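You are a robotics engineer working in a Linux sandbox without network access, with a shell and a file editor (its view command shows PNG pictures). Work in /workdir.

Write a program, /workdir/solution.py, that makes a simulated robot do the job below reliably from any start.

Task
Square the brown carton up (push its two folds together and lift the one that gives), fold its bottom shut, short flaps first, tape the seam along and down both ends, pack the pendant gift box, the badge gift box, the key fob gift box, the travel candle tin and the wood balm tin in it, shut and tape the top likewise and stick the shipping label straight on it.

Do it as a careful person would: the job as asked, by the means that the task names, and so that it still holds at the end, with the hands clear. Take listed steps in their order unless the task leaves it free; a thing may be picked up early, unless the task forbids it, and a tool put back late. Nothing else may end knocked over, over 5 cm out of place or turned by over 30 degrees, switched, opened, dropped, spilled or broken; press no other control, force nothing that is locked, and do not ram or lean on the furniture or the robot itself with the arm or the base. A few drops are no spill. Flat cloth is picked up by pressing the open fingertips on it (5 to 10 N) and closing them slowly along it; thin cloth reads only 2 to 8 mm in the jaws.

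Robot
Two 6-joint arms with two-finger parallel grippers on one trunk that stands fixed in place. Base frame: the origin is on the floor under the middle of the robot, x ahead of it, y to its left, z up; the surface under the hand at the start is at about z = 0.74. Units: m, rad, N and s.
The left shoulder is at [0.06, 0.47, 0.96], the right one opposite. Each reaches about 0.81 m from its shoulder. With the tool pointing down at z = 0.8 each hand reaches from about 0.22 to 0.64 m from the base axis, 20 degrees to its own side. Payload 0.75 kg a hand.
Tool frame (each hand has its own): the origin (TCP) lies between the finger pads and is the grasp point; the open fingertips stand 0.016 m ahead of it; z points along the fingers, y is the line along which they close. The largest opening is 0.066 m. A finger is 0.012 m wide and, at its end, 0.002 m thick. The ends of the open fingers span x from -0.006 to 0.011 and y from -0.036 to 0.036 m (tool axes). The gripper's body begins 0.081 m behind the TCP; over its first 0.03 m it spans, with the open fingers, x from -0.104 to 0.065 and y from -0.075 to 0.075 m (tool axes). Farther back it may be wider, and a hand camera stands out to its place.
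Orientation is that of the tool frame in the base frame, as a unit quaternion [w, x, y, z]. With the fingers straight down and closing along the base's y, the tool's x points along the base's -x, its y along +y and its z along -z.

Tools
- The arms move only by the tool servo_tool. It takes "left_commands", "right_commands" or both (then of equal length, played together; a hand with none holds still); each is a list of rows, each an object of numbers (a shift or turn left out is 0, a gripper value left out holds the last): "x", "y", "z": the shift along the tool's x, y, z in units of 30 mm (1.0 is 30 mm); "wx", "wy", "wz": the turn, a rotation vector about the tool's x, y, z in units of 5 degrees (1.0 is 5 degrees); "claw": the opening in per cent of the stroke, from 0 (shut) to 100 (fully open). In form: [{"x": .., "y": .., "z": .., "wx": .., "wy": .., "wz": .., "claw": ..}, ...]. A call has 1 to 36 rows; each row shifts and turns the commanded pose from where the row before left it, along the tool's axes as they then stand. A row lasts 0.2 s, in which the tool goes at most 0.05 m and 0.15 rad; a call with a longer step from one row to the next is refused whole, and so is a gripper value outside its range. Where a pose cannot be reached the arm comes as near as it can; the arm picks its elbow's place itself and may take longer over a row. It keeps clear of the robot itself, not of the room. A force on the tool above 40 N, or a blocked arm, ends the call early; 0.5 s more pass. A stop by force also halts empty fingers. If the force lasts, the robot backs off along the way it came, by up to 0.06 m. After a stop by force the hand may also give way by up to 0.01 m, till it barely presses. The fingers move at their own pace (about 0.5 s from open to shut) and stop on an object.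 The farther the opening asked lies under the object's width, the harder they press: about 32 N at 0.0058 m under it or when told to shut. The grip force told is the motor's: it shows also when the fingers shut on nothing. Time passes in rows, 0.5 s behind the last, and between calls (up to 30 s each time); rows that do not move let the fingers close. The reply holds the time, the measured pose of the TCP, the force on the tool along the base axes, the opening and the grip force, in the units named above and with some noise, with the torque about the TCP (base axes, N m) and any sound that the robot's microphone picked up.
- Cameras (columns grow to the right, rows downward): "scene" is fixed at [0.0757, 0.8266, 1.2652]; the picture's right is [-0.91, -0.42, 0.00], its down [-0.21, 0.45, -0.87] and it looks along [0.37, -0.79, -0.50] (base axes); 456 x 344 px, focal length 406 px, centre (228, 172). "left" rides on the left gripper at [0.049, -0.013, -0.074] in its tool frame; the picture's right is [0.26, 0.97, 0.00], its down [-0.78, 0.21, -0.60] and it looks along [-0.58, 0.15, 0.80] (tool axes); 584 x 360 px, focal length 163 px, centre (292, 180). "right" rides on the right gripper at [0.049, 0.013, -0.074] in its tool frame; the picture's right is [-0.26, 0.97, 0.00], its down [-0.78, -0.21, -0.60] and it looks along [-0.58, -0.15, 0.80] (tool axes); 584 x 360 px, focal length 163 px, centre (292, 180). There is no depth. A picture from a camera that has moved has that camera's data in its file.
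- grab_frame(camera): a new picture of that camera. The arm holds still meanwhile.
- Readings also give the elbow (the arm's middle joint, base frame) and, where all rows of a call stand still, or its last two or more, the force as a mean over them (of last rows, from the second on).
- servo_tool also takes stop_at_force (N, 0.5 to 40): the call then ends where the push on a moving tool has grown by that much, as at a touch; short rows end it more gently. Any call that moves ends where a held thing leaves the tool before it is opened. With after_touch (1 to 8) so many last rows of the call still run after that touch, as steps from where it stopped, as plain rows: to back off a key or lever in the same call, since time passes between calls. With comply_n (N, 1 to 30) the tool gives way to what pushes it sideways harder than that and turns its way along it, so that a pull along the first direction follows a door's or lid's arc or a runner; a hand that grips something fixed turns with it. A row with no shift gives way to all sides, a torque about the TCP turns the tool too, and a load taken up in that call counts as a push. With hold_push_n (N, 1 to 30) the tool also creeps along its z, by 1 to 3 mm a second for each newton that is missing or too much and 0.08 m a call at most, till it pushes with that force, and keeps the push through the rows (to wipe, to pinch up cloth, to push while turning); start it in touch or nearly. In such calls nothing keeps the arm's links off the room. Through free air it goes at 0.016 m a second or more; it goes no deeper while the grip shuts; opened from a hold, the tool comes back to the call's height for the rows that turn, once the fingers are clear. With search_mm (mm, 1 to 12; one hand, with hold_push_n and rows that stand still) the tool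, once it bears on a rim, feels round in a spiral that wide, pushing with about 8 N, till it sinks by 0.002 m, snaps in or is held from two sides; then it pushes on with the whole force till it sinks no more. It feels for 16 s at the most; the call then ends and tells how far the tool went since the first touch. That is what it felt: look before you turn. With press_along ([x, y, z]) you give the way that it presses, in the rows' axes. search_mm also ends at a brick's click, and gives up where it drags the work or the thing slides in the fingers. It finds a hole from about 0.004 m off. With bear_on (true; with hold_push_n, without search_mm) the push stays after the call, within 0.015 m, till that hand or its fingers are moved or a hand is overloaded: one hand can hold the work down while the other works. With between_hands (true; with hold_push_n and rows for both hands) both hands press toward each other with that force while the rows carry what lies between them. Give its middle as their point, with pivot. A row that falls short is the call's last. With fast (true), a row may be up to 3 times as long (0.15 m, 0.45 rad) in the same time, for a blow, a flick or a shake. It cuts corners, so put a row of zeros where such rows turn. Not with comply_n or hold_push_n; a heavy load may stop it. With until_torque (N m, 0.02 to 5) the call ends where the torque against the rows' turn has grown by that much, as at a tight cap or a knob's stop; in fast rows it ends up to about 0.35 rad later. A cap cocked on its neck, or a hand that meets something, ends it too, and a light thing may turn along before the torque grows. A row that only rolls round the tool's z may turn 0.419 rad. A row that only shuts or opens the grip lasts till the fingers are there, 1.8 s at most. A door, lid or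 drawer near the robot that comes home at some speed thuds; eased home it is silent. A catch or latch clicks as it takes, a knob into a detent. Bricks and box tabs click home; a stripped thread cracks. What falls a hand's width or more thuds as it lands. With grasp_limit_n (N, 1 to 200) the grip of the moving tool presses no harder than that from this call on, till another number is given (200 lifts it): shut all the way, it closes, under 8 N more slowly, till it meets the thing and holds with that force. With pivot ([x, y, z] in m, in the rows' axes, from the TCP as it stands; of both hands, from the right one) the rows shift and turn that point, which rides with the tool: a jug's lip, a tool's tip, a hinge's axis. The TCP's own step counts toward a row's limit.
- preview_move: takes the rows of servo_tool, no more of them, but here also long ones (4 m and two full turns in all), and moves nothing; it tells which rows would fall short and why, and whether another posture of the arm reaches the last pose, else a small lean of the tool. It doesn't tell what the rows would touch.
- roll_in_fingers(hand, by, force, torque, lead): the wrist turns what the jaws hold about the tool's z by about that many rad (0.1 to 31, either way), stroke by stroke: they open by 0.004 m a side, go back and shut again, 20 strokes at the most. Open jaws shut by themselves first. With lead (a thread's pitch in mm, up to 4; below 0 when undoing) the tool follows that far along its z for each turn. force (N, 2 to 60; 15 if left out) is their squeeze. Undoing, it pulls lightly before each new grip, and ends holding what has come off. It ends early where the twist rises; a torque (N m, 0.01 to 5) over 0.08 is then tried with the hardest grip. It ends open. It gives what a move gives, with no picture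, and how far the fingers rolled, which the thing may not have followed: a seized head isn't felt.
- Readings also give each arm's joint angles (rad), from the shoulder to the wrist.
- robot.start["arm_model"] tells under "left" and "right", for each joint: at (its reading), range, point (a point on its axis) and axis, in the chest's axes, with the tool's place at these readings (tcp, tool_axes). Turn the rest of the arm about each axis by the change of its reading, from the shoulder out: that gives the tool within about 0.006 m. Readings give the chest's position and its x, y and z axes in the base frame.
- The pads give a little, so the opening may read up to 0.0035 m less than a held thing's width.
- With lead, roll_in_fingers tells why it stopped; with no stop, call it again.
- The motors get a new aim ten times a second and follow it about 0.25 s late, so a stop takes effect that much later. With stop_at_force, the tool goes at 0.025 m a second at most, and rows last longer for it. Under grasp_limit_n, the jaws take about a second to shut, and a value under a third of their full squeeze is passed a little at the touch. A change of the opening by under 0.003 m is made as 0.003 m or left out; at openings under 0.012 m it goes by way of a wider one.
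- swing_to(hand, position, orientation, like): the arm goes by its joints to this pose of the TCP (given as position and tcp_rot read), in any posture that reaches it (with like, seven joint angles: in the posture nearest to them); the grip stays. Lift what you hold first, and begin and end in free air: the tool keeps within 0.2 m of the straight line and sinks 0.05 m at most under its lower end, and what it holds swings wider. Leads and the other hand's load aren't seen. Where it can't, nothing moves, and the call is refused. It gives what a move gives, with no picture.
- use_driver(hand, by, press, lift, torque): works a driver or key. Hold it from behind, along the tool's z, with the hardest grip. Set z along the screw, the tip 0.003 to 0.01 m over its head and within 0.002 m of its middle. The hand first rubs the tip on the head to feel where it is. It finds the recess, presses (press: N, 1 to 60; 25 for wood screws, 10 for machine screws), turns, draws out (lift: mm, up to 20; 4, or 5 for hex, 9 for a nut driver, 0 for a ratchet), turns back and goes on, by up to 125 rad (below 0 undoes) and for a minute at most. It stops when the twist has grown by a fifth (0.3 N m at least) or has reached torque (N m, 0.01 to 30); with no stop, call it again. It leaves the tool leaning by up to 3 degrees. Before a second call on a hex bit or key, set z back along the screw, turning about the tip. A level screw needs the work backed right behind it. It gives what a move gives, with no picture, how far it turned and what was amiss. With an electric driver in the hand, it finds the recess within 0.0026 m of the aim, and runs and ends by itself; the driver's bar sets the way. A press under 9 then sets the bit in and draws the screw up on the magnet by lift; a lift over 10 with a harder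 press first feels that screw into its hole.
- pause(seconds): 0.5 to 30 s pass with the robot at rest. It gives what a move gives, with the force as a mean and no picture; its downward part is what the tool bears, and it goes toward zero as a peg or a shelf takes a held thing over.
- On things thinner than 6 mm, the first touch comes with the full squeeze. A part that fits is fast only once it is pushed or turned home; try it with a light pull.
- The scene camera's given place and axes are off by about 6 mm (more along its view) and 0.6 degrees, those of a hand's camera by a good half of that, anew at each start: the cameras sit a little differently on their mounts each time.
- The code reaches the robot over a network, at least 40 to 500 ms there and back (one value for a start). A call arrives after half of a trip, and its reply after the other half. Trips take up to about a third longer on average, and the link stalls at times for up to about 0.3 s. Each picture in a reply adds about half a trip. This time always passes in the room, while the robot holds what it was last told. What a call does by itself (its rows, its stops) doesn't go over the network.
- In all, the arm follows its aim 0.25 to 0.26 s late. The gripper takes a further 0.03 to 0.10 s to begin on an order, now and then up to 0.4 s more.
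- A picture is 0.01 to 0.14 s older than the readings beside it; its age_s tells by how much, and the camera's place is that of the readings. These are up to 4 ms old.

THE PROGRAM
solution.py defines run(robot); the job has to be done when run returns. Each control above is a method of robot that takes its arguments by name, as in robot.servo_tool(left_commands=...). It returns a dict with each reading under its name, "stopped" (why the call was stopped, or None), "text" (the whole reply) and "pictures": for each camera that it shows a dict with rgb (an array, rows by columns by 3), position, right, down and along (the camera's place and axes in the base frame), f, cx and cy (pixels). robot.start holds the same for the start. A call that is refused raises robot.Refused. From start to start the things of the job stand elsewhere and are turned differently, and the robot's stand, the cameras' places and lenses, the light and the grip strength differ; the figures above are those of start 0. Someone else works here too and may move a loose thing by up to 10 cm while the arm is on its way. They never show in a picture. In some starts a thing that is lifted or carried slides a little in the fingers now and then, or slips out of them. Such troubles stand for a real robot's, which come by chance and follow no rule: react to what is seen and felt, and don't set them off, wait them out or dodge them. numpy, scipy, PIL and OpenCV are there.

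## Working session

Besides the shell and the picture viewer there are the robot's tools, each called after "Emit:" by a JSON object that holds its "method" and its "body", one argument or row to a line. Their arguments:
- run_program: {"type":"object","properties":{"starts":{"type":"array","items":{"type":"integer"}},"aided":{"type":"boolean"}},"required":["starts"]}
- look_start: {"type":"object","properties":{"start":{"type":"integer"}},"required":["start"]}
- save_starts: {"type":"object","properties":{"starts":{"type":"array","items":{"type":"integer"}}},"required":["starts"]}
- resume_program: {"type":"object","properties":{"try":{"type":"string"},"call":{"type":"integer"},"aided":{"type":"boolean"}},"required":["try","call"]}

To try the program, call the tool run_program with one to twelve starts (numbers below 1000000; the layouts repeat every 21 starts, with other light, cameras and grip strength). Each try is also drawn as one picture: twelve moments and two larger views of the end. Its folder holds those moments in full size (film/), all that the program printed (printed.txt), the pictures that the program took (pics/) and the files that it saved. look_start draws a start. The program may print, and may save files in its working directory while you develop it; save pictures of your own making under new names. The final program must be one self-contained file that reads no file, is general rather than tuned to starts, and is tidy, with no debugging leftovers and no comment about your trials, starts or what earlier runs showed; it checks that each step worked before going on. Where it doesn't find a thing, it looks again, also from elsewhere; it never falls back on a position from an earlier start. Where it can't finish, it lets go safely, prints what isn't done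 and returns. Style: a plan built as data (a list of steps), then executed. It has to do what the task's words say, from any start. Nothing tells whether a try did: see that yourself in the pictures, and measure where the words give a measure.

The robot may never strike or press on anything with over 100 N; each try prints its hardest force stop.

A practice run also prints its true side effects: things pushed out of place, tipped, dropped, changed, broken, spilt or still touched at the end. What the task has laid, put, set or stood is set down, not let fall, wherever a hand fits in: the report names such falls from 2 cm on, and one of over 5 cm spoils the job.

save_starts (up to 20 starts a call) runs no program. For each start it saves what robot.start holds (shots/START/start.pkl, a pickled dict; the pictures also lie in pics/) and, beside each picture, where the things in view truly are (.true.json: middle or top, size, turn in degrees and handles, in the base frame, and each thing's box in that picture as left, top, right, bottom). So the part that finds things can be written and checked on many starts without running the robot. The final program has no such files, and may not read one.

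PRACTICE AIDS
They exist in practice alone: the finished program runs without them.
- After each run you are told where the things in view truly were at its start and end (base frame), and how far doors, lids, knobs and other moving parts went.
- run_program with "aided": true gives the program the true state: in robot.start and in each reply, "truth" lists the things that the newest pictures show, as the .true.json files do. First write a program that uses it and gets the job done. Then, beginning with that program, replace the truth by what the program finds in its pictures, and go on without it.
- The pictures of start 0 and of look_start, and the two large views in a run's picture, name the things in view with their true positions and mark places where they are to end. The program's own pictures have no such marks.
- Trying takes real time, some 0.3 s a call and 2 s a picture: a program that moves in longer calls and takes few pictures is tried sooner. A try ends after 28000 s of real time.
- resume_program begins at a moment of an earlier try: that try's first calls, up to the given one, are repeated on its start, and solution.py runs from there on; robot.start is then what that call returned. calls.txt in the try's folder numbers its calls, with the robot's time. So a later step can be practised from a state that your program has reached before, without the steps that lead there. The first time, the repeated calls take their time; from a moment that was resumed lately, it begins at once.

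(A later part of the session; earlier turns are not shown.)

```bash
cd /workdir; cat w/src/4_calibration.py w/src/7_carton.py w/src/9_plan.py w/mk.py w/dev.py w/dry.py w/lib.py
```

```text
# ---------------------------------------------------------------- calibration

@dataclass
class Calibration:
    """What the joint readings and the cameras' told poses are off by."""
    offset: dict = field(default_factory=lambda: {hand: np.zeros(6) for hand in HANDS})
    mount: dict = field(default_factory=lambda: {name: np.eye(4) for name in HANDS + ("scene",)})

    SPREAD = 2 * ([0.03, 0.01, 0.01, 0.07, 0.03, 0.07] + [0.004] * 3 + [0.005] * 3) + [0.008] * 3 + [0.01] * 3

    @classmethod
    def of(cls, x):
        return cls({"left": x[:6], "right": x[12:18]},
                   {"left": nudge(x[6:12]), "right": nudge(x[18:24]), "scene": nudge(x[24:30])})

    def tool(self, view):
        return forward(view.camera, view.joints + self.offset[view.camera])

    def in_tool(self, view):
        return view.in_tool @ self.mount[view.camera]

    def pose(self, view):
        if view.camera == "scene":
            return view.told @ self.mount["scene"]
        return self.tool(view) @ self.in_tool(view)


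def find_flat_carton(views):
    """A rough pose of the flat carton: the rectangle that covers the most card on the table."""
    cell = 0.005
    xs, ys = np.arange(0.1, 0.8, cell), np.arange(-0.45, 0.5, cell)
    ground = np.dstack([*np.meshgrid(xs, ys, indexing="ij"), np.full((len(xs), len(ys)), TABLE + 0.01)])
    votes = np.zeros(ground.shape[:2], np.float32)
    for view in views:
        local = view.local(ground)
        votes += np.nan_to_num(sample(view.colour("card"), view.pixel(local)) - 0.5) * (local[..., 2] > 0.05)
    patch = np.dstack(np.meshgrid(*[np.arange(-50, 51) * cell] * 2, [0], indexing="ij")).reshape(101, 101, 3)
    best = (0, None)
    for yaw in range(-75, 76, 3):
        inside = (abs(apply(turn(Z, -yaw), patch)[..., :2]) < (HEIGHT / 2 + FLAP, (LENGTH + WIDTH) / 2)).all(2)
        score = cv2.filter2D(votes, -1, inside.astype(np.float32), borderType=cv2.BORDER_CONSTANT) / inside.sum()
        i, j = np.unravel_index(score.argmax(), score.shape)
        if score[i, j] > best[0]:
            best = (score[i, j], flat_carton(xs[i], ys[j], yaw))
    if best[0] < 0.1 * len(views):
        raise Trouble("the flat carton is not in sight")
    return best[1]


def calibrate(views):
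    """Fit the arms' and cameras' errors to pictures of the flat carton and the open fingers."""
    carton = find_flat_carton(views)
    corners = apply(inv(carton.pose), carton.corners())
    cache = {}

    def state(x):
        if x.tobytes() not in cache:
            cache.clear()
            cache[x.tobytes()] = Calibration.of(x), apply(slide(carton.pose, x[30:]), corners)
        return cache[x.tobytes()]

    def carton_in(view):
        return Sighting(view, CARTON, lambda x: apply(inv(state(x)[0].pose(view)), state(x)[1]))

    def fingers_in(view):
        return Sighting(view, OPEN_FINGERS, lambda x: apply(inv(state(x)[0].in_tool(view)), OPEN_FINGERS.corners))

    sightings = [carton_in(v) for v in views] + [fingers_in(v) for v in views if v.camera != "scene"]
    result = fit(sightings, Calibration.SPREAD + [0.03, 0.03, 6], reaches=(40, 40, 30, 20, 12, 8, 5, 4, 4))
    if result.share < 0.75:
        raise Trouble("the pictures of the flat carton do not agree")
    return Calibration.of(result.x), replace(carton, pose=slide(carton.pose, result.x[30:]))



# ---------------------------------------------------------------- turning and folding

STANDING = TABLE + 0.051 + FLAP
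SEATED = TABLE + 0.051 + BOARD / 2
SHORT_RIM, LONG_RIM = 0.0475, 0.051


def level(x, y, z, yaw=0):
    return shift(x, y, z) @ turn(Z, yaw)


def roll(job, angle, grip, tilts, end):
    """Take the carton between both hands by its end walls, roll it forward and set it down at `end`.

    Each open hand has its fingertips apart across the carton's width, which keeps it square.
    """
    rig, start = job.rig, job.carton.deck()
    first = turn(Y, 90 - angle)

    def hands(frame, t, play=0, squeeze=0):
        tilt = tilts[0] + t * (tilts[1] - tilts[0])
        return both(lambda s: tip(vec(grip[0], s * ((LENGTH + BOARD) / 2 + play), grip[1]),
                                  pointing(vec(sin(tilt), -s * cos(tilt), 0), -X), -s * squeeze * Y)
                    .moved(frame @ turn(Y, t * angle) @ first))

    def aloft(frame):
        return shift(0, 0, 0.908 - frame[2, 3]) @ frame

    rig.travel(hands(shift(0.11 * Z) @ start, 0, 0.035), claw=100)
    rig.move(hands(shift(0.03 * Z) @ start, 0, 0.018), hands(start, 0, 0.014))
    rig.settle(*HANDS)
    rig.move(hands(start, 0), hands(start, 0, 0, 9), step=0.004); st(job); truth(job, 'scene')
    rig.move(*[hands(blend(aloft(start), aloft(end), t), t, 0, 9) for t in np.linspace(0, 1, 13)], step=0.015); st(job); truth(job, 'scene')
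    rig.move(hands(shift(0.012 * Z) @ end, 1, 0, 9), step=0.012)
    rig.move(hands(shift(-0.001 * Z) @ end, 1, 0, 9), step=0.004); st(job); truth(job, 'scene')
    rig.move(hands(end, 1, 0, 3), hands(end, 1, 0.004), hands(end, 1, 0.01), step=0.004)
    rig.move(hands(shift(0.02 * Z) @ end, 1, 0.025), hands(shift(0.12 * Z) @ end, 1, 0.045))
    job.carton = replace(job.carton, pose=end @ turn(Y, angle) @ inv(start) @ job.carton.pose, squared=88)
    watch(job)
    track(job, squared=4)


def fold_short_flaps(job, to):
    """Push both short flaps in and crease them in the jaws, so that they stay in.

    While the hands hold the end walls they take the carton to `to`.
    """
    rig, deck = job.rig, job.carton.deck()
    up = job.carton.upper_end()

    def pushing(angle, radius, tilt, gap=0.003):
        inward, height = radius * sin(angle) - gap * cos(angle), radius * cos(angle) + gap * sin(angle)
        return both(lambda s: tip(vec(0, s * (LENGTH / 2 - inward), SHORT_RIM + height), leaning(s, tilt)).moved(deck))

    def astride(inward, height, tilt, frame=deck):
        return both(lambda s: tip(vec(0, s * (LENGTH / 2 - inward), SHORT_RIM + height), leaning(s, tilt)).moved(frame))

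    rig.travel(pushing(-20, 0.1, 45), claw=0)
    rig.move(pushing(-15, 0.06, 55))
    rig.move(*[pushing(a, 0.055, 55 - 0.3 * a) for a in range(0, 91, 10)],
             *[pushing(a, 0.05, 28 - (a - 90) / 4) for a in range(100, 131, 10)], step=0.012); st(job); truth(job, 'scene')
    rig.move(*[pushing(a, 0.05, 22) for a in range(120, 50, -15)], astride(0.016, 0.045, 8))
    rig.move(astride(0.016, 0.03, 8), claw=85)
    rig.move(astride(0.016, -0.042, 8), step=0.01)
    rig.move(astride(0.008, -0.042, 5), claw=40)
    rig.move(astride(0.004, -0.042, 2), claw=10); st(job); truth(job, 'scene')
    rig.move(astride(0.005, -0.042, 6), claw=22)
    rig.move(*[astride(0.005, -0.042 + 0.012 * sin(180 * t) ** 0.5, 6, blend(deck, to, t)) for t in np.linspace(0.05, 0.95, 10)],
             astride(0.005, -0.042, 6, to), step=0.015); st(job); truth(job, 'scene')
    rig.move(astride(0.016, -0.035, 10, to), claw=85)
    rig.move(astride(0.016, 0.03, 15, to), astride(-0.02, 0.11, 25, to), step=0.015)
    job.carton = replace(job.carton, pose=to @ inv(deck) @ job.carton.pose, flaps={**job.carton.flaps, (up, 1): 98, (up, 3): 98})
    watch(job)
    track(job, squared=3)

# ---------------------------------------------------------------- the plan

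PLAN = [
    ("look round and calibrate the arms", survey, ()),
    ("lay the flat carton straight", straighten, ()),
    ("square the carton up", square_up, ()),
    ("stand it bottom up", roll, (90, (-0.012, 0.02), (5, 25), level(0.42, 0, STANDING))),
    ("fold the bottom's short flaps", fold_short_flaps, (level(0.45, -0.075, STANDING, 32),)),
]


def run(robot):
    job = Job(robot)
    for number, (name, action, arguments) in enumerate(PLAN):
        try:
            action(job, *arguments)
        except (Trouble, robot.Refused) as why:
            print(f"Stopped at '{name}': {why}")
            print("Not done:", "; ".join(step[0] for step in PLAN[number:]))
            return
    print("The carton is packed, taped and labelled.")
"""mk.py LAST [run state first] < extra"""
import sys,glob,zlib,base64,pickle,os
src=''.join(open(f).read() for f in sorted(glob.glob('/workdir/w/src/*.py')))
if sys.argv[1]=='final': open('/workdir/solution.py','w').write(src);sys.exit()
last=int(sys.argv[1]);state='';first=0
if len(sys.argv)>2:
    d=glob.glob(f'/workdir/runs/{sys.argv[2]}*')[0];b=open(f'{d}/state_{sys.argv[3]}.pkl','rb').read();state=base64.b64encode(zlib.compress(b)).decode()
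    first=int(sys.argv[4] if len(sys.argv)>4 else sys.argv[3]) if (len(sys.argv)>4 or sys.argv[3].isdigit()) else 99;print('resume',os.path.basename(d),'call',pickle.loads(b)[0])
extra='' if sys.stdin.isatty() else sys.stdin.read()
s=src+open('/workdir/w/dev.py').read()+f'STATE={state!r};FIRST={first};LAST={last}\n'+extra
compile(s,'s','exec');open('/workdir/solution.py','w').write(s)

# ======== development tail
import pickle, base64, zlib, traceback
np.set_printoptions(suppress=True,linewidth=200,precision=1)
class Spy:
    def __init__(s,r,n=0): s.r=r;s.n=n;s.start=r.start;s.Refused=r.Refused;s.T={};s.seen=[];s.log=[]
    def __getattr__(s,k):
        def f(**a):
            s.n+=1
            o=getattr(s.r,k)(**a)
            for l in o['text'].splitlines():
                if l.startswith('heard') and HEAR: print('    #',s.n,l)
                elif 'short' in l or 'meet' in l: print('    #',s.n,'TEXT',l[:200])
            if o.get('stopped'): print('    #',s.n,'STOP',o['stopped'])
            if o.get('truth'): s.seen=o['truth'];s.T.update({t['name']:dict(t,n=s.n) for t in o['truth']})
            return o
        return f
HEAR=True
_play=Rig.play
def play(self,tracks,claw=None,**o):
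    _play(self,tracks,claw,**o)
    for h in tracks:
        a=self.arms[h];self.robot.log.append(dict(n=self.robot.n,h=h,q=a.q,got=self.joints(h),slack=a.slack,trim=a.trim.copy(),push=a.goal.push,w=a.weight,F=self.reading[h+'_wrist_force'],sent=inverse(h,a.sent,a.q)+a.offset))
Rig.play=play
_look=Rig.look
def look(self,c):
    v=_look(self,c);v.n=self.robot.n;VIEWS.append(dict(n=v.n,camera=c,pose=v.pose,white=v.white,focal=v.focal,centre=v.centre,truth=self.robot.seen,tool={h:self.tool(h) for h in HANDS},gap={h:self.gap(h) for h in HANDS},rgb=v.rgb));return v
Rig.look=look;VIEWS=[]
PARTS={'':(0,-.076,0),'back wall':(0,.076,0),'left wall':(.11,0,0),'right wall':(-.11,0,0)}
for e,s_ in(('bottom',-1),('top',1)): PARTS.update({f'front {e} flap':(0,-.076,s_*.051),f'back {e} flap':(0,.076,s_*.051),f'left {e} flap':(.11,0,s_*.047),f'right {e} flap':(-.11,0,s_*.047)})
def st(job,tag=''):
    r=job.rig;print('  ',r.robot.n,tag,*[f"{h[0]} miss {r.miss(h)*1e3} F {np.array(r.reading[h+'_wrist_force'])} g{r.gap(h)*1e3:.0f}" for h in HANDS])
def truth(job,*cams,tag=''):
    r=job.rig;n0=r.robot.n
    for c in cams: r.look(c)
    T={k:t for k,t in r.robot.T.items() if t['n']>(n0 if cams else n0-4)};o=[];P=[];Q=[];wall=None
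    for n,t in T.items():
        k=n[13:]
        if n.startswith('brown carton') and k in PARTS:
            P.append(PARTS[k]);Q.append(t['pivot'] if 'flap' in k else t['centre'])
            if 'flap' in k and abs(t['now'])>1.5: o.append(''.join(w[0] for w in k.split()[:2])+' %.0f'%t['now'])
            if 'wall' in k: wall=t['now'] if 'back' not in k else 180-t['now']
    s=''
    if wall is not None and wall>80 and wall<100 and len(P)>2:
        P,Q=np.array(P),np.array(Q);M=np.eye(4);M[:3,:3]=Rotation.align_vectors(Q-Q.mean(0),P-P.mean(0))[0].as_matrix();M[:3,3]=Q.mean(0)-M[:3,:3]@P.mean(0);job.true=M
        s=f'c {place(M)*1e3} yaw {heading(M[:3,0])-90:.1f}'
        if job.carton: s+=f' est-true {(place(job.carton.pose)-place(M))*1e3} {np.degrees(rotvec(job.carton.pose@inv(M)))}'
    elif 'brown carton' in T:
        t=T['brown carton'];s=f"front {t['centre']} yaw {t['yaw']+90} tilt {t['tilt']}"
        if job.carton: s+=f" est {apply(job.carton.pose,vec(0,-.076,0))*1e3} {heading(job.carton.pose[:3,0])-90:.1f} {job.carton.squared:.0f}"
    print('   >>',r.robot.n,tag,s,'wall',wall,*o)
def checkpoint(job,name):
    r=job.rig;spy=r.robot;r.robot=None;rd=r.reading;r.reading={k:v for k,v in rd.items() if k.startswith(HANDS)}
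    d={k:v for k,v in vars(job).items()}
    pickle.dump((spy.n,pack(d)),open(f'state_{name}.pkl','wb'));r.robot=spy
def pack(o):
    if isinstance(o,dict): return {k:pack(v) for k,v in o.items()}
    if isinstance(o,(list,tuple)): return type(o)(pack(v) for v in o)
    if type(o).__name__ in globals() and hasattr(o,'__dict__') and not isinstance(o,type): return {'__c':type(o).__name__,**pack(vars(o))}
    return o
def unpack(o):
    if isinstance(o,dict):
        d={k:unpack(v) for k,v in o.items() if k!='__c'}
        if '__c' not in o: return d
        x=object.__new__(globals()[o['__c']]);vars(x).update(d);return x
    if isinstance(o,(list,tuple)): return type(o)(unpack(v) for v in o)
    return o
def run(robot):
    if STATE:
        n,d=pickle.loads(zlib.decompress(base64.b64decode(STATE)));job=object.__new__(Job);vars(job).update(FRESH());vars(job).update(unpack(d));job.rig.robot=Spy(robot,n)
    else: job=Job(Spy(robot))
    try:
        for number,(name,action,arguments) in list(enumerate(PLAN))[FIRST:LAST+1]:
            action(job,*arguments);print(f'[{number}] {name}: done, call {job.rig.robot.n}, t {job.rig.reading.get("clock")}');checkpoint(job,number+1)
            if AFTER: truth(job)
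        if 'extra' in globals(): extra(job)
    except Exception as e: print('FAILED at call',job.rig.robot.n,type(e).__name__,e,[f'{f.name}:{f.lineno}' for f in traceback.extract_tb(e.__traceback__)[1:]]);truth(job,'scene')
    pickle.dump(job.rig.robot.log,open('log.pkl','wb'));pickle.dump(VIEWS,open('views.pkl','wb'))
def FRESH(): return {}
AFTER=True
"""dry run of solution.py's plan on an ideal robot: checks reach, clearance"""
import sys,io,contextlib
sys.path.insert(0,'/workdir');sys.path.insert(0,'/workdir/w')
import solution as S,numpy as np
from solution import *
BODY=np.vstack([block((-.002,.008),(-.002,.002),(.016,)),block((-.02,.02),(-.078,.078),(-.071,-.096)),block((.04,.062),(-.03,.03),(-.071,-.091)),block((-.115,0),(-.02,.02),(-.094,-.139)),block((-.03,.03),(-.03,.03),(-.2,))])
LOW=.77
def dry(job,verbose=True):
    rig=job.rig;rig.robot=type('R',(),dict(n=0,log=[],Refused=KeyError,T={}))()
    def play(self,tracks,claw=None,**o):
        out=[]
        for h,t in tracks.items():
            for q,g in t: self.arms[h].command(q,g)
            Q=np.array([q for q,g in t]);B=np.vstack([apply(forward(h,q),BODY[4:]) for q in Q]);r=max(norm(apply(forward(h,q),-Z*.2)-SHOULDER[h]) for q in Q)
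            m=min((Q-JOINT_LOW).min(),(JOINT_HIGH-Q).min());slab=B[B[:,0]<.165]
            w=[t_ for t_,c in((f'reach {r:.3f}',r>.56),(f'margin {m:.2f}',m<.15),(f'q5 {abs(Q[:,4]).min():.2f}',abs(Q[:,4]).min()<.2),(f'low {B[:,2].min():.3f}',B[:,2].min()<LOW),('slab %.3f'%slab[:,2].min() if len(slab) else '',len(slab)>0 and slab[:,2].min()<.87),(f'far {B[:,0].max():.2f}',B[:,0].max()>.66)) if c]
            if w: out.append(f"{h} {len(t)} rows to {place(t[-1][1].pose)*1e3} q {Q[-1].round(2).tolist()} "+' '.join(w))
            self.reading=dict(self.reading);self.reading[h+'_joint angles']=np.insert(Q[-1]-self.arms[h].offset,2,0)
        n=max(len(t) for t in tracks.values());d=min(np.linalg.norm(apply(forward('left',(tracks['left'][k][0] if 'left' in tracks else self.arms['left'].q)),BODY[4:])[:,None]-apply(forward('right',(tracks['right'][k][0] if 'right' in tracks else self.arms['right'].q)),BODY[4:])[None],axis=2).min() for k in range(n))
        if d<.07: out.append(f'hands {d:.3f}')
        if out: print('  line',[f.lineno for f in __import__('traceback').extract_stack() if f.filename.endswith('solution.py')][:-1],*out)
    def swing(self,h,q): self.arms[h].anchor(q-self.arms[h].offset,np.eye(4))
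    Rig.play=play;Rig.swing=swing;Rig.look=lambda s,c:None;Rig.call=lambda *a,**k:None
    S.st=S.truth=lambda *a,**k:None;S.track=lambda *a,**k:True
def load(run,state):
    import glob,pickle
    n,d=pickle.load(open(glob.glob(f'/workdir/runs/{run}*')[0]+f'/state_{state}.pkl','rb'));job=object.__new__(Job);vars(job).update(FRESH());vars(job).update(unpack(d));dry(job);return job
import glob,pickle,time,sys,os
for f in sorted(glob.glob('/workdir/w/src/*.py')): exec(compile(open(f).read(),f,'exec'))
np.set_printoptions(suppress=True,linewidth=200,precision=2)
sys.path.insert(0,'/workdir/w')
from mont import mont
def j6(q): return np.array([q[i] for i in(0,1,3,4,5,6)])
def mkview(pic,cam,white,joints=None):
    v=View(pic,white);v.camera=cam
    if cam!='scene': v.joints=inverse(cam,v.told@inv(MOUNT[cam]),joints) if 0 else joints;v.in_tool=inv(forward(cam,joints))@v.told
    return v
def overlay(v,shape,C,edge=None,scale=1):
    im=cv2.resize(v.rgb[...,::-1],None,fx=scale,fy=scale,interpolation=cv2.INTER_CUBIC)
    P=shape.points(C)
    for p in v.pixel(P[P[:,2]>.015]): cv2.circle(im,tuple(np.clip((p+.5)*scale,-9,9999).astype(int).tolist()),0,(255,0,0))
    if edge is not None:
        for p in edge: cv2.circle(im,tuple(((p+.5)*scale).astype(int).tolist()),1,(0,255,0))
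    return im
BODY=np.vstack([block((-.002,.008),(-.035,.035),(.016,)),block((-.02,.02),(-.078,.078),(-.071,-.096)),block((.04,.062),(-.03,.03),(-.071,-.091)),block((-.115,0),(-.02,.02),(-.094,-.139)),block((-.03,.03),(-.03,.03),(-.2,))])
def loadviews(run):
    out=[]
    for d in pickle.load(open(glob.glob(f'/workdir/runs/{run}*')[0]+'/views.pkl','rb')):
        P=d['pose'];v=View(dict(rgb=d['rgb'],position=P[:3,3],right=P[:3,0],down=P[:3,1],along=P[:3,2],f=d['focal'],cx=d['centre'][0]+.5,cy=d['centre'][1]+.5),d['white'])
        v.camera=d['camera'];v.n=d['n'];v.truth={t['name']:t for t in d['truth']};v.tool=d['tool'];v.gap=d['gap'];out.append(v)
    return out
def rectify(v,T,xs,ys,res=.0005,grid=.02,gamma=.8):
    us=np.arange(*xs,res);ws=np.arange(ys[1],ys[0],-res);U,W=np.meshgrid(us,ws)
    uv=v.pixel(v.local(apply(T,np.dstack([U,W,0*U])))).astype(np.float32)
    im=cv2.remap((255*(v.rgb[...,::-1]/255.)**gamma).astype(np.uint8),uv[...,0],uv[...,1],cv2.INTER_CUBIC)
    for u in np.arange(np.ceil(xs[0]/grid)*grid,xs[1]-res,grid):
        i=int((u-xs[0])/res);im[::5,i]=(255,0,0);cv2.putText(im,'%d'%round(u*1000),(i-12,25),0,.35,(0,0,0),1)
    for w in np.arange(np.ceil(ys[0]/grid)*grid,ys[1],grid):
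        i=min(int((ys[1]-w)/res),len(ws)-1);im[i,::5]=(255,0,0);cv2.putText(im,'%d'%round(w*1000),(0,i),0,.35,(0,0,0),1)
    return im
```

```bash
cd /workdir; cat w/bot.py; cat w/mont.py w/v.py; ls runs | tail -60 | tr '\n' ' '
```

```text
HANDS=('left','right')
class Ear:
    def __init__(s,r): s.r=r;s.Refused=r.Refused;s.n=0
    def __getattr__(s,k):
        def f(**a):
            o=getattr(s.r,k)(**a);s.n+=1
            for l in o['text'].splitlines():
                if l.startswith('heard'): print('  ',s.n,k[:4],l)
            return o
        return f
class Bot:
    def __init__(s,robot):
        s.r=Ear(robot);s.last=robot.start
        s.cmd={h:s.pose(h) for h in HANDS};s.n=0
    def pose(s,h): return A(s.last[h+'_position']),q2R(s.last[h+'_tcp_rot'])
    def q(s,h): return j6(s.last[h+'_joint angles'])
    def F(s,h): return A(s.last[h+'_wrist_force'])
    def gap(s,h): return s.last[h+'_finger_gap']
    def play(s,paths,claw={},quiet=False,**k):
        """paths: hand -> list of (p,R), equal length"""
        rows={};
        for h,P in paths.items():
            p0,R0=s.cmd[h];rr=[];q=s.q(h)
            for i,(p,R) in enumerate(P):
                Q,d=ik(h,p,R);q=min(Q,key=lambda a:np.abs(a-q).sum())
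                if d>0.598 or margin(q)<0.0: print('  !!',h,'row',i,'reach %.3f'%d,np.round(q,2))
                d=R0.T@(p-p0)/0.03;w=deg(rv(R0.T@R))/5
                rr.append(dict(zip(('x','y','z','wx','wy','wz'),map(float,(*d,*w)))));p0,R0=p,R
            if h in claw: rr[0]['claw']=float(claw[h])
            rows[h]=rr
        n=len(rr)
        for i in range(0,n,36):
            s.last=s.r.servo_tool(**{h+'_commands':r[i:i+36] for h,r in rows.items()},**k);s.n+=1
            if s.last['stopped']: break
            for l in s.last['text'].splitlines():
                if 'short' in l or 'reach' in l or 'meet' in l: print('  TEXT',l)
        for h,P in paths.items():
            with open('log.pkl','ab') as f: pickle.dump((s.n,h,P[-1],{k:v for k,v in s.last.items() if k.startswith(h) or k=='stopped'}),f)
            s.cmd[h]=s.pose(h) if s.last['stopped'] else P[-1]
            p,R=P[-1];q,Q=s.pose(h)
            if not quiet: print(s.n,h[0],'goal',np.round(p,3),'err',np.round((q-p)*1000,1),np.round(deg(rv(Q@R.T)),1),'F',s.F(h),'gap',s.gap(h),s.last['stopped'] or '','t',s.last['clock'])
        return s.last
    def go(s,left=None,right=None,step=0.03,ang=0.12,claw={},**k):
        G={h:([g] if isinstance(g,tuple) else g) for h,g in(('left',left),('right',right)) if g is not None}
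        paths={h:[] for h in G};cur={h:s.cmd[h] for h in G}
        for j in range(len(next(iter(G.values())))):
            tg={h:(A(G[h][j][0]),cur[h][1] if G[h][j][1] is None else G[h][j][1]) for h in G}
            n=max(1,*[int(np.ceil(max(np.linalg.norm(tg[h][0]-cur[h][0])/step,np.linalg.norm(rv(cur[h][1].T@tg[h][1]))/ang)-1e-6)) for h in G])
            for h in G:
                (p0,R0),(p,R)=cur[h],tg[h];w=rv(R0.T@R)
                paths[h]+=[(p0+(p-p0)*i/n,R0@Rv(w*i/n)) for i in range(1,n+1)];cur[h]=tg[h]
        return s.play(paths,claw,**k)
    def mv(s,h,p,R=None,claw=None,**k): return s.go(**{h:(p,R)},claw={} if claw is None else {h:claw},**k)
    def grip(s,h,c,**k): return s.play({h:[s.cmd[h]]},{h:c},**k)
    def swing(s,h,p,R,br=None):
        Q,d=ik(h,p,R);q0=s.q(h)
        Q=[q for q in Q if margin(q)>0] or Q
        q=min(Q,key=lambda a:np.abs(a-q0).sum()) if br is None else ik(h,p,R)[0][br]
        s.last=s.r.swing_to(hand=h,position=[float(v) for v in p],orientation=R2q(R),like=[float(v) for v in(q[0],q[1],0,*q[2:])]);s.n+=1
        s.cmd[h]=(A(p),R);q_,Q=s.pose(h)
        print(s.n,h[0],'swing',np.round(p,3),'reach %.3f'%d,'err',np.round((q_-p)*1000,1),np.round(deg(rv(Q@R.T)),1),np.round(q,2),s.last['stopped'] or '','t',s.last['clock'])
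    def pic(s,c):
        r=s.r.grab_frame(camera=c);s.n+=1;s.truth=r.get('truth');return r['pictures'][c] if r['pictures'] else None
    def tell(s,*keys):
        for t in s.truth or []:
            if any(k in t['name'] for k in keys): print('     ',t['name'].replace('brown carton','c'),t.get('centre'),*[f'{k} {t[k]}' for k in('yaw','tilt','now') if k in t])
np.set_printoptions(suppress=True,linewidth=200)
TIP=0.016;TABLE=0.74
def tip(p,R,y=0.0,x=0.0): return (A(p)-R@A(x,y,TIP),R)
def show(b,cams=('scene',),keys=('wall','flap')):
    T={}
    for c in cams:
        b.pic(c);T.update({t['name']:t for t in b.truth or []})
    b.T=T;o=[]
    for n,t in T.items():
        if n=='brown carton': o.insert(0,f"C {t['centre']} yaw {t['yaw']} tilt {t['tilt']}")
        elif 'now' in t: o.append(''.join(w[:2] for w in n.split()[2:4])+' %g'%t['now'])
        elif 'gun' in n and 'gun' in keys: o.append(f"gun {t['centre']} yaw {t['yaw']} tilt {t['tilt']} h {t.get('handles')}")
        elif 'tape' in n and 'gun' not in n: o.append(str(t))
    print('   >>',b.n,'; '.join(o))

def wall(b):
    T=b.T
    for n in('left','right'):
        if f'brown carton {n} wall' in T: return T[f'brown carton {n} wall']['now']
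    return 180-T.get('brown carton back wall',{'now':180})['now']
def fix(b,n=2,tol=.0012,**G):
    """bring the read position onto the goal"""
    for i in range(n):
        E={h:g[0]-b.pose(h)[0] for h,g in G.items()}
        if max(np.abs(e).max() for e in E.values())<tol: break
        b.go(**{h:(b.cmd[h][0]+E[h],b.cmd[h][1]) for h in G},quiet=True)
    print('  fix',{h:np.round((b.pose(h)[0]-g[0])*1000,1) for h,g in G.items()})
def by(b,quiet=False,step=.005,**D):
    k={a:D.pop(a) for a in list(D) if a not in HANDS}
    return b.go(**{h:(b.cmd[h][0]+A(d),b.cmd[h][1]) for h,d in D.items()},step=step,quiet=quiet,**k)
KJ=A(75,250,220,75,150,13)
def lean(h,g,f,q0,at=TIP):
    p,R=g;q=min(ik(h,p,R)[0],key=lambda a:abs(a-q0).sum());J=jac(h,q)
    d=J@((J.T@np.r_[f,np.cross(R[:,2]*at,f)])/KJ)
    return (p+d[:3],Rv(d[3:])@R)
def touch(b,h,d,force=3.0):
    by(b,**{h:d},step=.002,stop_at_force=force,quiet=True)
    p,R=b.pose(h);print('  touch',h,b.last['stopped'],np.round(p,4),b.F(h));return p,R
def flat_pose(b):
    T=b.T
    if 'brown carton' in T: t=T['brown carton'];return A(t['centre'])*A(1,1,0),Rz(t['yaw']+90)
    t=T['brown carton back wall'];a=A(t['axis']);Q=Rz(deg(np.arctan2(-a[1],-a[0])));return A(t['centre'])*A(1,1,0)+Q@A(0,.15,0),Q
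def camat(h,pos,z,x):
    R=toolx(z,x);return (A(pos)-R@A(.049,.013 if h=='right' else -.013,-.074),R)
def tipat(b,h): p,R=b.pose(h);return p+R[:,2]*TIP
def plant(b,h,p,R,top=.752,low=.715,step=.006,lag=.011):
    """lower the tip until it no longer follows"""
    z=top;prev=None
    while z>low:
        b.go(**{h:tip(A(p[0],p[1],z),R)},quiet=True,step=.01);t=tipat(b,h)[2]
        if prev is not None and prev-t<step*.4 and t-z>.006: break
        prev=t;z-=step
    print('  plant',h,'%.4f'%t,'cmd %.3f'%z,b.F(h));return t
def pt(b,h,y=0.,x=0.): p,R=b.pose(h);return p+R@A(x,y,TIP)
ROLLER=A(.230,-.041,0)
def gunR(u,w): u=unit(u);w=unit(w-u*(w@u));return np.column_stack([u,np.cross(w,u),w])
G2T=np.diag([-1.,1,-1])
def guntool(roller,G,ug=.035,wg=-.008):
    """TCP pose for the roller's middle at `roller` with gun axes G"""
    return (A(roller)+G@(A(ug,0,wg)-ROLLER),G@G2T)
def extra(b,*skip):
    known=('gift box',' tin','label feeder','carton')
    for n,t in b.T.items():
        if not any(k in n for k in known): print('      ',{k:v for k,v in t.items() if k not in('box','foot_top_z')})
def gun(b,c='right'):
    b.pic(c);t=[t for t in b.truth if 'gun' in t['name']]
    if t: t=t[0];print('   gun',b.n,t['centre'],'yaw',t['yaw'],'tilt',t['tilt'],'h',t['handles'][0],'tcp',np.round(b.pose('right')[0],3),'gap',b.gap('right'),b.last['right_grip_force'],'F',b.F('right'),b.last['right_ft_torque'],b.last['stopped'] or '');return t
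def gunpose(t,hint):
    """gun axes and handle middle from the truth, given rough axes"""
    from scipy.optimize import least_squares
    c,h=A(t['centre']),A(t['handles'][0])
    def res(w):
        G=Rv(w)@hint
        return np.r_[(G@A(.0938,.0169,0)-(c-h))*1000,deg(np.arccos(np.clip(G[2,2],-1,1)))-t['tilt'],w*2]
    G=Rv(least_squares(res,np.zeros(3)).x)@hint
    return h,G
def lookat(h,cam,target,x):
    """tool pose whose camera stands at cam and has target in its free view"""
    R=toolx(A(target)-A(cam),x);return (A(cam)-R@A(.049,.013 if h=='right' else -.013,-.074),R)
def gunG(d,t):
    u=-Z*np.cos(rad(t))-d*np.sin(rad(t));v=-d*np.cos(rad(t))+Z*np.sin(rad(t));return np.column_stack([u,v,np.cross(u,v)])
class Held:
    """the gun's pose in the right tool frame"""
    def __init__(s,b,hint):
        s.b=b;s.Gt=hint;s.update()
    def update(s,c='right',keep=False):
        b=s.b;b.pic(c);T=[t for t in b.truth if 'gun' in t['name']]
        if not T: print('   no gun seen');return
        p,R=b.pose('right');h,G=gunpose(T[0],R@s.Gt);r=h+G@ROLLER
        Gt=R.T@G;rt=R.T@(r-p)
        print('   G',b.n,'roller',np.round(r,3),'u',np.round(G[:,0],2),'w',np.round(G[:,2],2),'in hand',np.round(rt*1000),'gap',b.gap('right'),'F',b.F('right'),b.last['right_ft_torque'],b.last['stopped'] or '')
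        if not keep: s.Gt,s.rt=Gt,rt
        s.r=r;s.G=G;s.now=rt
    def at(s,r,G): R=G@s.Gt.T;return (A(r)-R@s.rt,R)
def pickgun(b,ug=.045):
    G=Rz(5);H=A(.357,-.308,.769);R=G@G2T;p=H+G@A(ug,0,-.008)
    b.go(right=(p+Z*.1,R),claw={'right':70},quiet=True)
    b.go(right=(p+Z*.03,R),quiet=True);fix(b,right=(p+Z*.03,R))
    by(b,right=[0,0,-.03],quiet=True)
    b.grip('right',0,quiet=True)
    c=b.cmd['right'][0];N=H+G@A(.24,0,-.029);arm=c-N
    b.go(right=[(N+Rv(G[:,1]*rad(x))@arm+Z*.008,R) for x in np.arange(3,40,3)],quiet=True)
    by(b,right=[0,0,.08],step=.015,quiet=True)
    return Held(b,G2T@Ry(30))
RL=lambda t: Rx(-t)@DOWN
RR=lambda t: Rx(t)@DOWN
def opening(b,C=A(.425,.105,0),Q=np.eye(3),top=66):
    L=lambda y,z,t=32: tip(C+Q@A(0,.11+y,z),Q@RL(t))
    R=lambda y,z,t=20: tip(C+Q@A(0,-.26+y,z),Q@RR(t),y=-0.033)
    tl=lambda: pt(b,'left');tr=lambda: pt(b,'right',-.033)
    b.go(left=L(.012,.86),right=R(-.015,.86),claw={'left':0},quiet=True)
    b.go(left=L(.012,.76),right=R(-.015,.76),quiet=True)
    b.go(left=L(.012,.724),right=R(-.015,.728),quiet=True,step=.005)
    zl,zr=tl()[2],tr()[2];print(zl,zr,b.F('left'),b.F('right'))
    b.go(left=L(.012,zl-.005),right=R(-.015,.77),quiet=True)
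    b.go(right=R(-.01,zr+.009),quiet=True)
    fix(b,right=R(-.008,zr+.009),n=3,tol=.0005)
    by(b,right=Q@A(0,.024,0),quiet=True)
    c=dict(b.cmd)
    arc=lambda th: A(0,.15*(1-np.cos(rad(th))),.15*(np.sin(rad(th))-np.sin(rad(2))))
    def to(S,up=.014):
        P=[]
        for th,F in S:
            d=arc(th);u=Q@unit(A(0,.37,0)-d);g=(c['right'][0]+Q@d+Z*(up if th>2 else 0),c['right'][1])
            P.append((lean('left',c['left'],-u*F*.6*A(1,1,0),b.q('left')),lean('right',g,u*F,b.q('right'))))
        b.go(left=[p[0] for p in P],right=[p[1] for p in P],step=.008,quiet=True)
        print(th,F,'R',np.round((tr()-C-Q@(A(0,-.26,zr)+arc(th)))*1000),b.F('right'),'L',np.round((tl()-C-Q@A(0,.11,zl))*1000),b.F('left'),b.last['stopped'])
        show(b,('scene',),())
    to([(2,8),(7,10),(7,22)])
    to([(12,16),(20,8),(30,4)])
    to([(t,2) for t in range(36,top+1,6)])
    to([(t,-1) for t in range(top,top-29,-7)],0)
    return zl,zr
def probe(b,h,*G):
    p0,R0=b.cmd[h];rr=[]
    for p,R in G:
        d=R0.T@(p-p0)/0.03;w=deg(rv(R0.T@R))/5;rr.append(dict(zip(('x','y','z','wx','wy','wz'),map(float,(*d,*w)))));p0,R0=p,R
    r=b.r.preview_move(**{h+'_commands':rr});print('PREVIEW',np.round(p,2),r['text'][:420])
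PARTS={'':(0,-.076,0),'back wall':(0,.076,0),'left wall':(.11,0,0),'right wall':(-.11,0,0)}
for e,s in(('bottom',-1),('top',1)):
    PARTS.update({f'front {e} flap':(0,-.076,s*.051),f'back {e} flap':(0,.076,s*.051),f'left {e} flap':(.11,0,s*.047),f'right {e} flap':(-.11,0,s*.047)})
def cpose(b,cams=('scene',),say=True):
    """middle and axes (length, width, bottom to top) of the squared carton"""
    T={}
    for c in cams:
        b.pic(c);T.update({t['name']:t for t in b.truth or []})
    b.T=T;P=[];Q=[];o=[]
    for n,t in T.items():
        k=n[13:]
        if n.startswith('brown carton') and k in PARTS:
            P.append(PARTS[k]);Q.append(t['pivot'] if 'flap' in k else t['centre'])
            if 'flap' in k and abs(t['now'])>1: o.append(''.join(w[0] for w in k.split()[:2])+' %g'%t['now'])
    P,Q=A(P),A(Q);M=Rot.align_vectors(Q-Q.mean(0),P-P.mean(0))[0].as_matrix();c=Q.mean(0)-M@P.mean(0)
    if say: print('   >>',b.n,'c',np.round(c,3),'l',np.round(M[:,0],2),'h',np.round(M[:,2],2),'wall',wall(b),' '.join(o))
    for n,t in T.items():
        if 'tape' in n and 'gun' not in n: print('      ',t)
    return c,M
def ends(c,M,ov,phi=0,tilt=0,up=0.,cam=None):
    """both hands on the end walls; cam is the way the cameras lie in the carton's axes"""
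    G={}
    for h,s in(('left',1),('right',-1)):
        R=toolx(-s*M[:,0],M@cam)@Ry(tilt);G[h]=tip(c+M@A(s*(.112-ov),0,up),R)
    return G
def path(b,L,**k): return b.go(left=[g['left'] for g in L],right=[g['right'] for g in L],**k)
def st(b): print('  ',b.n,*[f"{h[0]} err {np.round((b.pose(h)[0]-b.cmd[h][0])*1000)} {np.round(deg(rv(b.pose(h)[1]@b.cmd[h][1].T)))} F {b.F(h)}" for h in HANDS],b.last['stopped'] or '')
M0=np.column_stack([Y,Z,X])
def ends(c,M,ov,tilt=0,w=0.,up=0.,cam=-Z):
    G={}
    for h,s in(('left',1),('right',-1)):
        R=toolx(-s*M[:,0],M@cam)@Ry(tilt);G[h]=tip(c+M@A(s*(.112-ov),w,up),R)
    return G
def shorts(c,M,a,r,t,off=.004):
    G={};rim=c[2]+.047
    for h,s in(('left',1),('right',-1)):
        l=M[:,0]*s;p=c*A(1,1,0)+Z*rim+l*(.11-r*np.sin(rad(a))+off*np.cos(rad(a)))+Z*(r*np.cos(rad(a))+off*np.sin(rad(a)))
        G[h]=tip(p,Rv(np.cross(Z,l)*rad(t))@Rz(deg(np.arctan2(-M[0,0],M[1,0])))@DOWN)
    return G
def longs(c,M,a,r,t=42,dy=.02,off=.006):
    G={};rim=c[2]+.051;l=M[:,0];f=np.cross(l,Z)
    for h,s in(('left',1),('right',-1)):
        o=-f*s;p=c*A(1,1,0)+Z*rim+l*s*dy+o*(.076-r*np.sin(rad(a))+off*np.cos(rad(a)))+Z*(r*np.cos(rad(a))+off*.5*np.sin(rad(a)))
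        G[h]=tip(p,Rv(np.cross(Z,l*s)*rad(t))@Rz(deg(np.arctan2(-M[0,0],M[1,0])))@DOWN)
    return G

def crease(c,M,d,z,t=8):
    """tip middle d inside the end wall, z above the rim"""
    G={};rim=c[2]+.047
    for h,s in(('left',1),('right',-1)):
        l=M[:,0]*s;p=c*A(1,1,0)+Z*(rim+z)+l*(.11-d)
        G[h]=tip(p,Rv(np.cross(Z,l)*rad(t))@Rz(deg(np.arctan2(-M[0,0],M[1,0])))@DOWN)
    return G
def jpath(h,q0,g,br=0,n=None):
    q1=ik(h,*g)[0][br];P=[fk(h,q0+(q1-q0)*t) for t in np.linspace(0,1,41)]
    m=max(max(np.linalg.norm(a[0]-c[0])/.04,np.linalg.norm(rv(a[1].T@c[1]))/.13) for a,c in zip(P,P[1:]))
    n=n or int(np.ceil(m*40))+1
    return [fk(h,q0+(q1-q0)*i/n) for i in range(1,n+1)]
def jmove(b,claw={},**G):
    Q={h:min(ik(h,*b.cmd[h])[0],key=lambda a:abs(a-b.q(h)).sum()) for h in G}
    n=max(len(jpath(h,Q[h],g)) for h,g in G.items())
    return b.play({h:jpath(h,Q[h],g,n=n) for h,g in G.items()},claw,quiet=True)
def upside(yaw): return Rz(yaw)@Ry(90)@M0
def aim(z,near=DOWN):
    """the tool along z, turned the least from `near`"""
    z=unit(z);a=np.cross(near[:,2],z);s=np.linalg.norm(a)
    return near if s<1e-9 else Rv(a/s*np.arctan2(s,near[:,2]@z))@near
def tilted(az,t,near=DOWN): return aim(-(Rz(az)@X*np.sin(rad(t))+Z*np.cos(rad(t))),near)
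def longs(c,yaw,a,r,off=.006,dl=0):
    G={};rim=c[2]+.051;Q=Rz(yaw)
    for h,s in(('left',1),('right',-1)):
        o=Q@X*s;p=c*A(1,1,0)+Z*rim+o*(.076-r*np.sin(rad(a))+off*np.cos(rad(a)))+Z*(r*np.cos(rad(a))+off*.5*np.sin(rad(a)))+Q@Y*dl
        G[h]=tip(p,tilted(85,50,Q@DOWN) if s>0 else tilted(yaw+210,42,Q@DOWN))
    return G
GT=np.diag([1.,-1,-1])
def pickgun(b,H=A(.357,-.308,.769),yaw=5,ug=.045):
    G=Rz(yaw);R=G@GT;p=H+G@A(ug,0,-.008)
    jmove(b,right=(p+Z*.12,R),claw={'right':70})
    b.go(right=(p+Z*.03,R),quiet=True);fix(b,right=(p+Z*.03,R))
    by(b,right=[0,0,-.03],quiet=True);fix(b,right=(p,R),n=1)
    b.grip('right',0,quiet=True)
    c=b.cmd['right'][0];N=H+G@A(.23,-.045,-.029);P=[]
    for t in np.linspace(0,1,11)[1:]:
        T=G@Ry(22*t)@Rx(55*t)@G.T;P.append((N+T@(c-N)+Z*.008*t,T@R))
    b.go(right=P,quiet=True)
    T2=G@Ry(40)@Rx(90)@G.T
    b.go(right=(N+T2@(c-N)+Z*.07,T2@R),quiet=True)
    return Held(b,GT)
def jseq(b,h,*Q,**k):
    q0=min(ik(h,*b.cmd[h])[0],key=lambda a:abs(a-b.q(h)).sum());P=[]
    for q1 in Q:
        S=[fk(h,q0+(q1-q0)*t) for t in np.linspace(0,1,41)]
        n=int(np.ceil(40*max(max(np.linalg.norm(a[0]-c[0])/.03,np.linalg.norm(rv(a[1].T@c[1]))/.1) for a,c in zip(S,S[1:]))))
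        P+=[fk(h,q0+(q1-q0)*i/n) for i in range(1,n+1)];q0=q1
    b.play({h:P},quiet=True,**k);print('  jseq',np.round(b.q(h)-q0,2))
def pickgun(b,H=A(.357,-.308,.769),yaw=5,ug=.045):
    G=Rz(yaw);R=G@GT;p=H+G@A(ug,0,-.008)
    jmove(b,right=(p+Z*.12,R),claw={'right':70})
    b.go(right=(p+Z*.03,R),quiet=True);fix(b,right=(p+Z*.03,R))
    by(b,right=[0,0,-.03],quiet=True);fix(b,right=(p,R),n=1)
    b.grip('right',0,quiet=True,grasp_limit_n=200)
    c=b.cmd['right'][0];N=H+G@A(.23,-.045,-.029);P=[]
    for t in np.linspace(0,1,13)[1:]:
        T=G@Ry(42*t)@Rx(18*t*t)@G.T;P.append((N+T@(c-N)+Z*(.004+.012*t),T@R))
    b.go(right=P,quiet=True)
    h=Held(b,GT)
    by(b,right=[-.06,0,.06],step=.015,quiet=True)
    jseq(b,'right',A(0.05,.3,1.5,1.3,1.5,-2.2),A(.25,.05,1.85,.9,.3,-1.1),A(.3,.05,1.85,.5,-.4,-.5))
    h.update();return h
def pickgun(b,H=A(.357,-.308,.769),yaw=5,ug=.045):
    G=Rz(yaw);R=G@GT;p=H+G@A(ug,0,-.008)
    jmove(b,right=(p+Z*.12,R),claw={'right':70})
    b.go(right=(p+Z*.03,R),quiet=True);fix(b,right=(p+Z*.03,R))
    by(b,right=[0,0,-.03],quiet=True);fix(b,right=(p,R),n=1)
    b.grip('right',0,quiet=True,grasp_limit_n=200)
    c=b.cmd['right'][0];N=H+G@A(.23,-.045,-.029);P=[]
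    for t in np.linspace(0,1,13)[1:]:
        T=G@Ry(45*t)@Rx(28*t*t)@G.T;P.append((N+T@(c-N)+Z*(.004+.012*t),T@R))
    b.go(right=P,quiet=True)
    h=Held(b,GT)
    jseq(b,'right',A(0.05,.45,1.3,1.25,1.7,-2.3));h.update()
    jseq(b,'right',A(.25,-.1,1.8,.9,.25,-1.0));h.update()
    b.swing('right',*fk('right',A(.25,-.1,1.9,.7,-.35,-.8)),br=1)
    h.update();return h
def foldlongs(b,c,yaw):
    Q=Rz(yaw)
    def S(a,r,f):
        G=longs(c,yaw,a,r)
        return {h:lean(h,G[h],f*(-s*Q@X*np.cos(rad(a))-Z*np.sin(rad(a))),b.q(h)) for h,s in(('left',1),('right',-1))}
    path(b,[S(*s) for s in((-8,.068,0),(5,.068,5),(15,.068,9),(25,.068,9),(35,.066,7))],quiet=True,step=.01);cpose(b)
    path(b,[S(*s) for s in((50,.062,5),(65,.06,4),(80,.058,4),(90,.056,5))],quiet=True,step=.01);st(b);cpose(b)
    path(b,[S(*s) for s in((90,.056,12),)],quiet=True,step=.01);st(b);cpose(b)
    path(b,[S(*s) for s in((80,.058,0),(60,.062,0),(40,.07,0),(30,.1,0))],quiet=True,step=.015);return cpose(b)
def holdpose(c,yaw,s,z,t=20):
    l=Rz(yaw)@Y;return tip(c+l*s+Z*(.053+z),toolx(-(l*np.sin(rad(t))+Z*np.cos(rad(t))),l))
def cross(b,Q):
    for qa,qb in Q:
        jseq(b,'right',A(qa))
        try: b.swing('right',*fk('right',A(qb)),br=1)
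        except b.r.Refused as e: print('refused',qa,qb,e);continue
        print('   q',np.round(b.q('right'),2))
        if b.q('right')[4]<0: return True
    return False
class Seam:
    def __init__(s,b,h,c,M):
        s.b,s.h=b,h;s.set(c,M)
    def set(s,c,M):
        s.d=unit(M[:,0]*A(1,1,0));s.o=c+Z*.053;s.n=np.cross(Z,s.d)
    def pose(s,a,z,t,y=0): return s.h.at(s.o+s.d*a+Z*z+s.n*y,gunG(s.d,t))
    def where(s,keep=False,say=True):
        import io,contextlib
        with contextlib.redirect_stdout(io.StringIO()): s.h.update(keep=keep)
        e=s.h.r-s.o;G=s.h.G
        s.tau=deg(np.arctan2(-G[:,0]@s.d,-G[2,0]))
        if say: print('   roller',s.b.n,'s %.1f y %.1f z %.1f'%(e@s.d*1e3,e@s.n*1e3,e[2]*1e3),'tau %.0f lean %.0f yaw %.0f'%(deg(np.arctan2(-G[:,0]@s.d,-G[2,0])),deg(np.arcsin(G[2,2])),deg(np.arcsin(G[:,2]@s.d))),'hand',np.round(s.h.now*1e3),'F',np.round(A([s.d,s.n,Z])@s.b.F('right'),1),s.b.last['stopped'] or '',[t for t in s.b.truth if 'tape' in t['name'] and 'gun' not in t['name']] or '')
        return A(e@s.d,e@s.n,e[2])
    def go(s,*K,**k): s.b.go(right=[s.pose(*a) for a in K],quiet=True,**{'step':.01,'ang':.05,**k})
    def servo(s,a,z,t,n=3):
        """bring the true roller there, in free air"""
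        s.go((a,z,t),step=.02,ang=.1);s.where(say=False);s.off=np.zeros(3)
        for i in range(n):
            s.go((a+s.off[0],z+s.off[2],t,s.off[1]));e=s.where(True,False)-A(a,0,z)
            if abs(e).max()<.004: break
            if i<n-1: s.off-=e*.8
        s.where(True)
    def on(s,a,z,t): s.go((a+s.off[0],z+s.off[2],t,s.off[1]));return s.where(True)
def sidehold(c,yaw,s,lat,z,az=70,t=42):
    Q=Rz(yaw);zt=-(Rz(az)@X*np.sin(rad(t))+Z*np.cos(rad(t)))
    return tip(c+Q@A(lat,s,.053+z),toolx(zt,-Q@X))
def brief(S,a,z,t):
    n=S.b.r.n;S.go((a+S.off[0],z+S.off[2],t,S.off[1]));e=S.where(True,False);print('[%.0f %.0f %.0f t%.0f F%.0f]'%(*e*1e3,S.tau,S.d@S.b.F('right')),end=' ')
import sys,cv2,numpy as np
def mont(files,out,cols=2,scale=1.0,labels=None):
    ims=[cv2.imread(f) if isinstance(f,str) else f for f in files]
    ims=[cv2.resize(i,None,fx=scale,fy=scale,interpolation=cv2.INTER_CUBIC if scale>1 else cv2.INTER_AREA) for i in ims]
    h=max(i.shape[0] for i in ims);w=max(i.shape[1] for i in ims)
    rows=(len(ims)+cols-1)//cols
    M=np.zeros((rows*h,cols*w,3),np.uint8)
    for k,i in enumerate(ims):
        r,c=divmod(k,cols);M[r*h:r*h+i.shape[0],c*w:c*w+i.shape[1]]=i
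        l=labels[k] if labels else (files[k][-24:] if isinstance(files[k],str) else str(k))
        cv2.putText(M,l,(c*w+3,r*h+12),0,0.42,(0,0,0),3);cv2.putText(M,l,(c*w+3,r*h+12),0,0.42,(0,255,255),1)
    cv2.imwrite(out,M)
if __name__=='__main__':
    mont(sys.argv[4:],sys.argv[1],int(sys.argv[2]),float(sys.argv[3]))
import sys,glob,cv2,os
sys.path.insert(0,'/workdir/w')
from mont import mont
# usage: v.py run cols scale [filter numbers...]
run=sorted(glob.glob('/workdir/runs/*'))[-1] if sys.argv[1]=='-' else glob.glob(f'/workdir/runs/{int(sys.argv[1]):03d}_*')[0]
fs=[f for f in sorted(glob.glob(run+'/pics/*.png'),key=lambda f:int(os.path.basename(f).split('_')[0])) if not os.path.basename(f).startswith('000')]
sel=sys.argv[4:]
if sel and sel[0] in('left','right','scene'): fs=[f for f in fs if sel[0] in f];sel=sel[1:]
if sel and ':' in sel[0]: fs=eval('fs['+sel[0]+']')
elif sel: fs=[f for f in fs if str(int(os.path.basename(f).split('_')[0])) in sel]
ims=[cv2.imread(f) for f in fs];ims=[i if 'scene' in f else i[::-1,::-1].copy() for i,f in zip(ims,fs)]
mont(ims,'/workdir/w/a.png',int(sys.argv[2]),float(sys.argv[3]),[os.path.basename(f) for f in fs]);print(run,[os.path.basename(f)[:-4] for f in fs])
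004_start4 005_start4 006_start14 007_start14 008_start16 009_start16 010_start16 011_start16 012_start16 013_start16 014_start16 015_start16 016_start16 017_start16 018_start16 019_start14 020_start14 021_start14 022_start14 023_start14 024_start14 025_start14 026_start14 027_start14 028_start14 029_start14 030_start14 031_start14 032_start14 033_start14 034_start14 035_start14 036_start14 037_start14 038_start14 039_start14 040_start14 041_start14 042_start14 043_start14 044_start14 045_start14 046_start14 047_start14 048_start14 048_start16 048_start5 048_start7 049_start14 049_start2 049_start3 050_start14 050_start3 051_start14 052_start14 053_start14 054_start14 055_start14 056_start14 057_start14 
```

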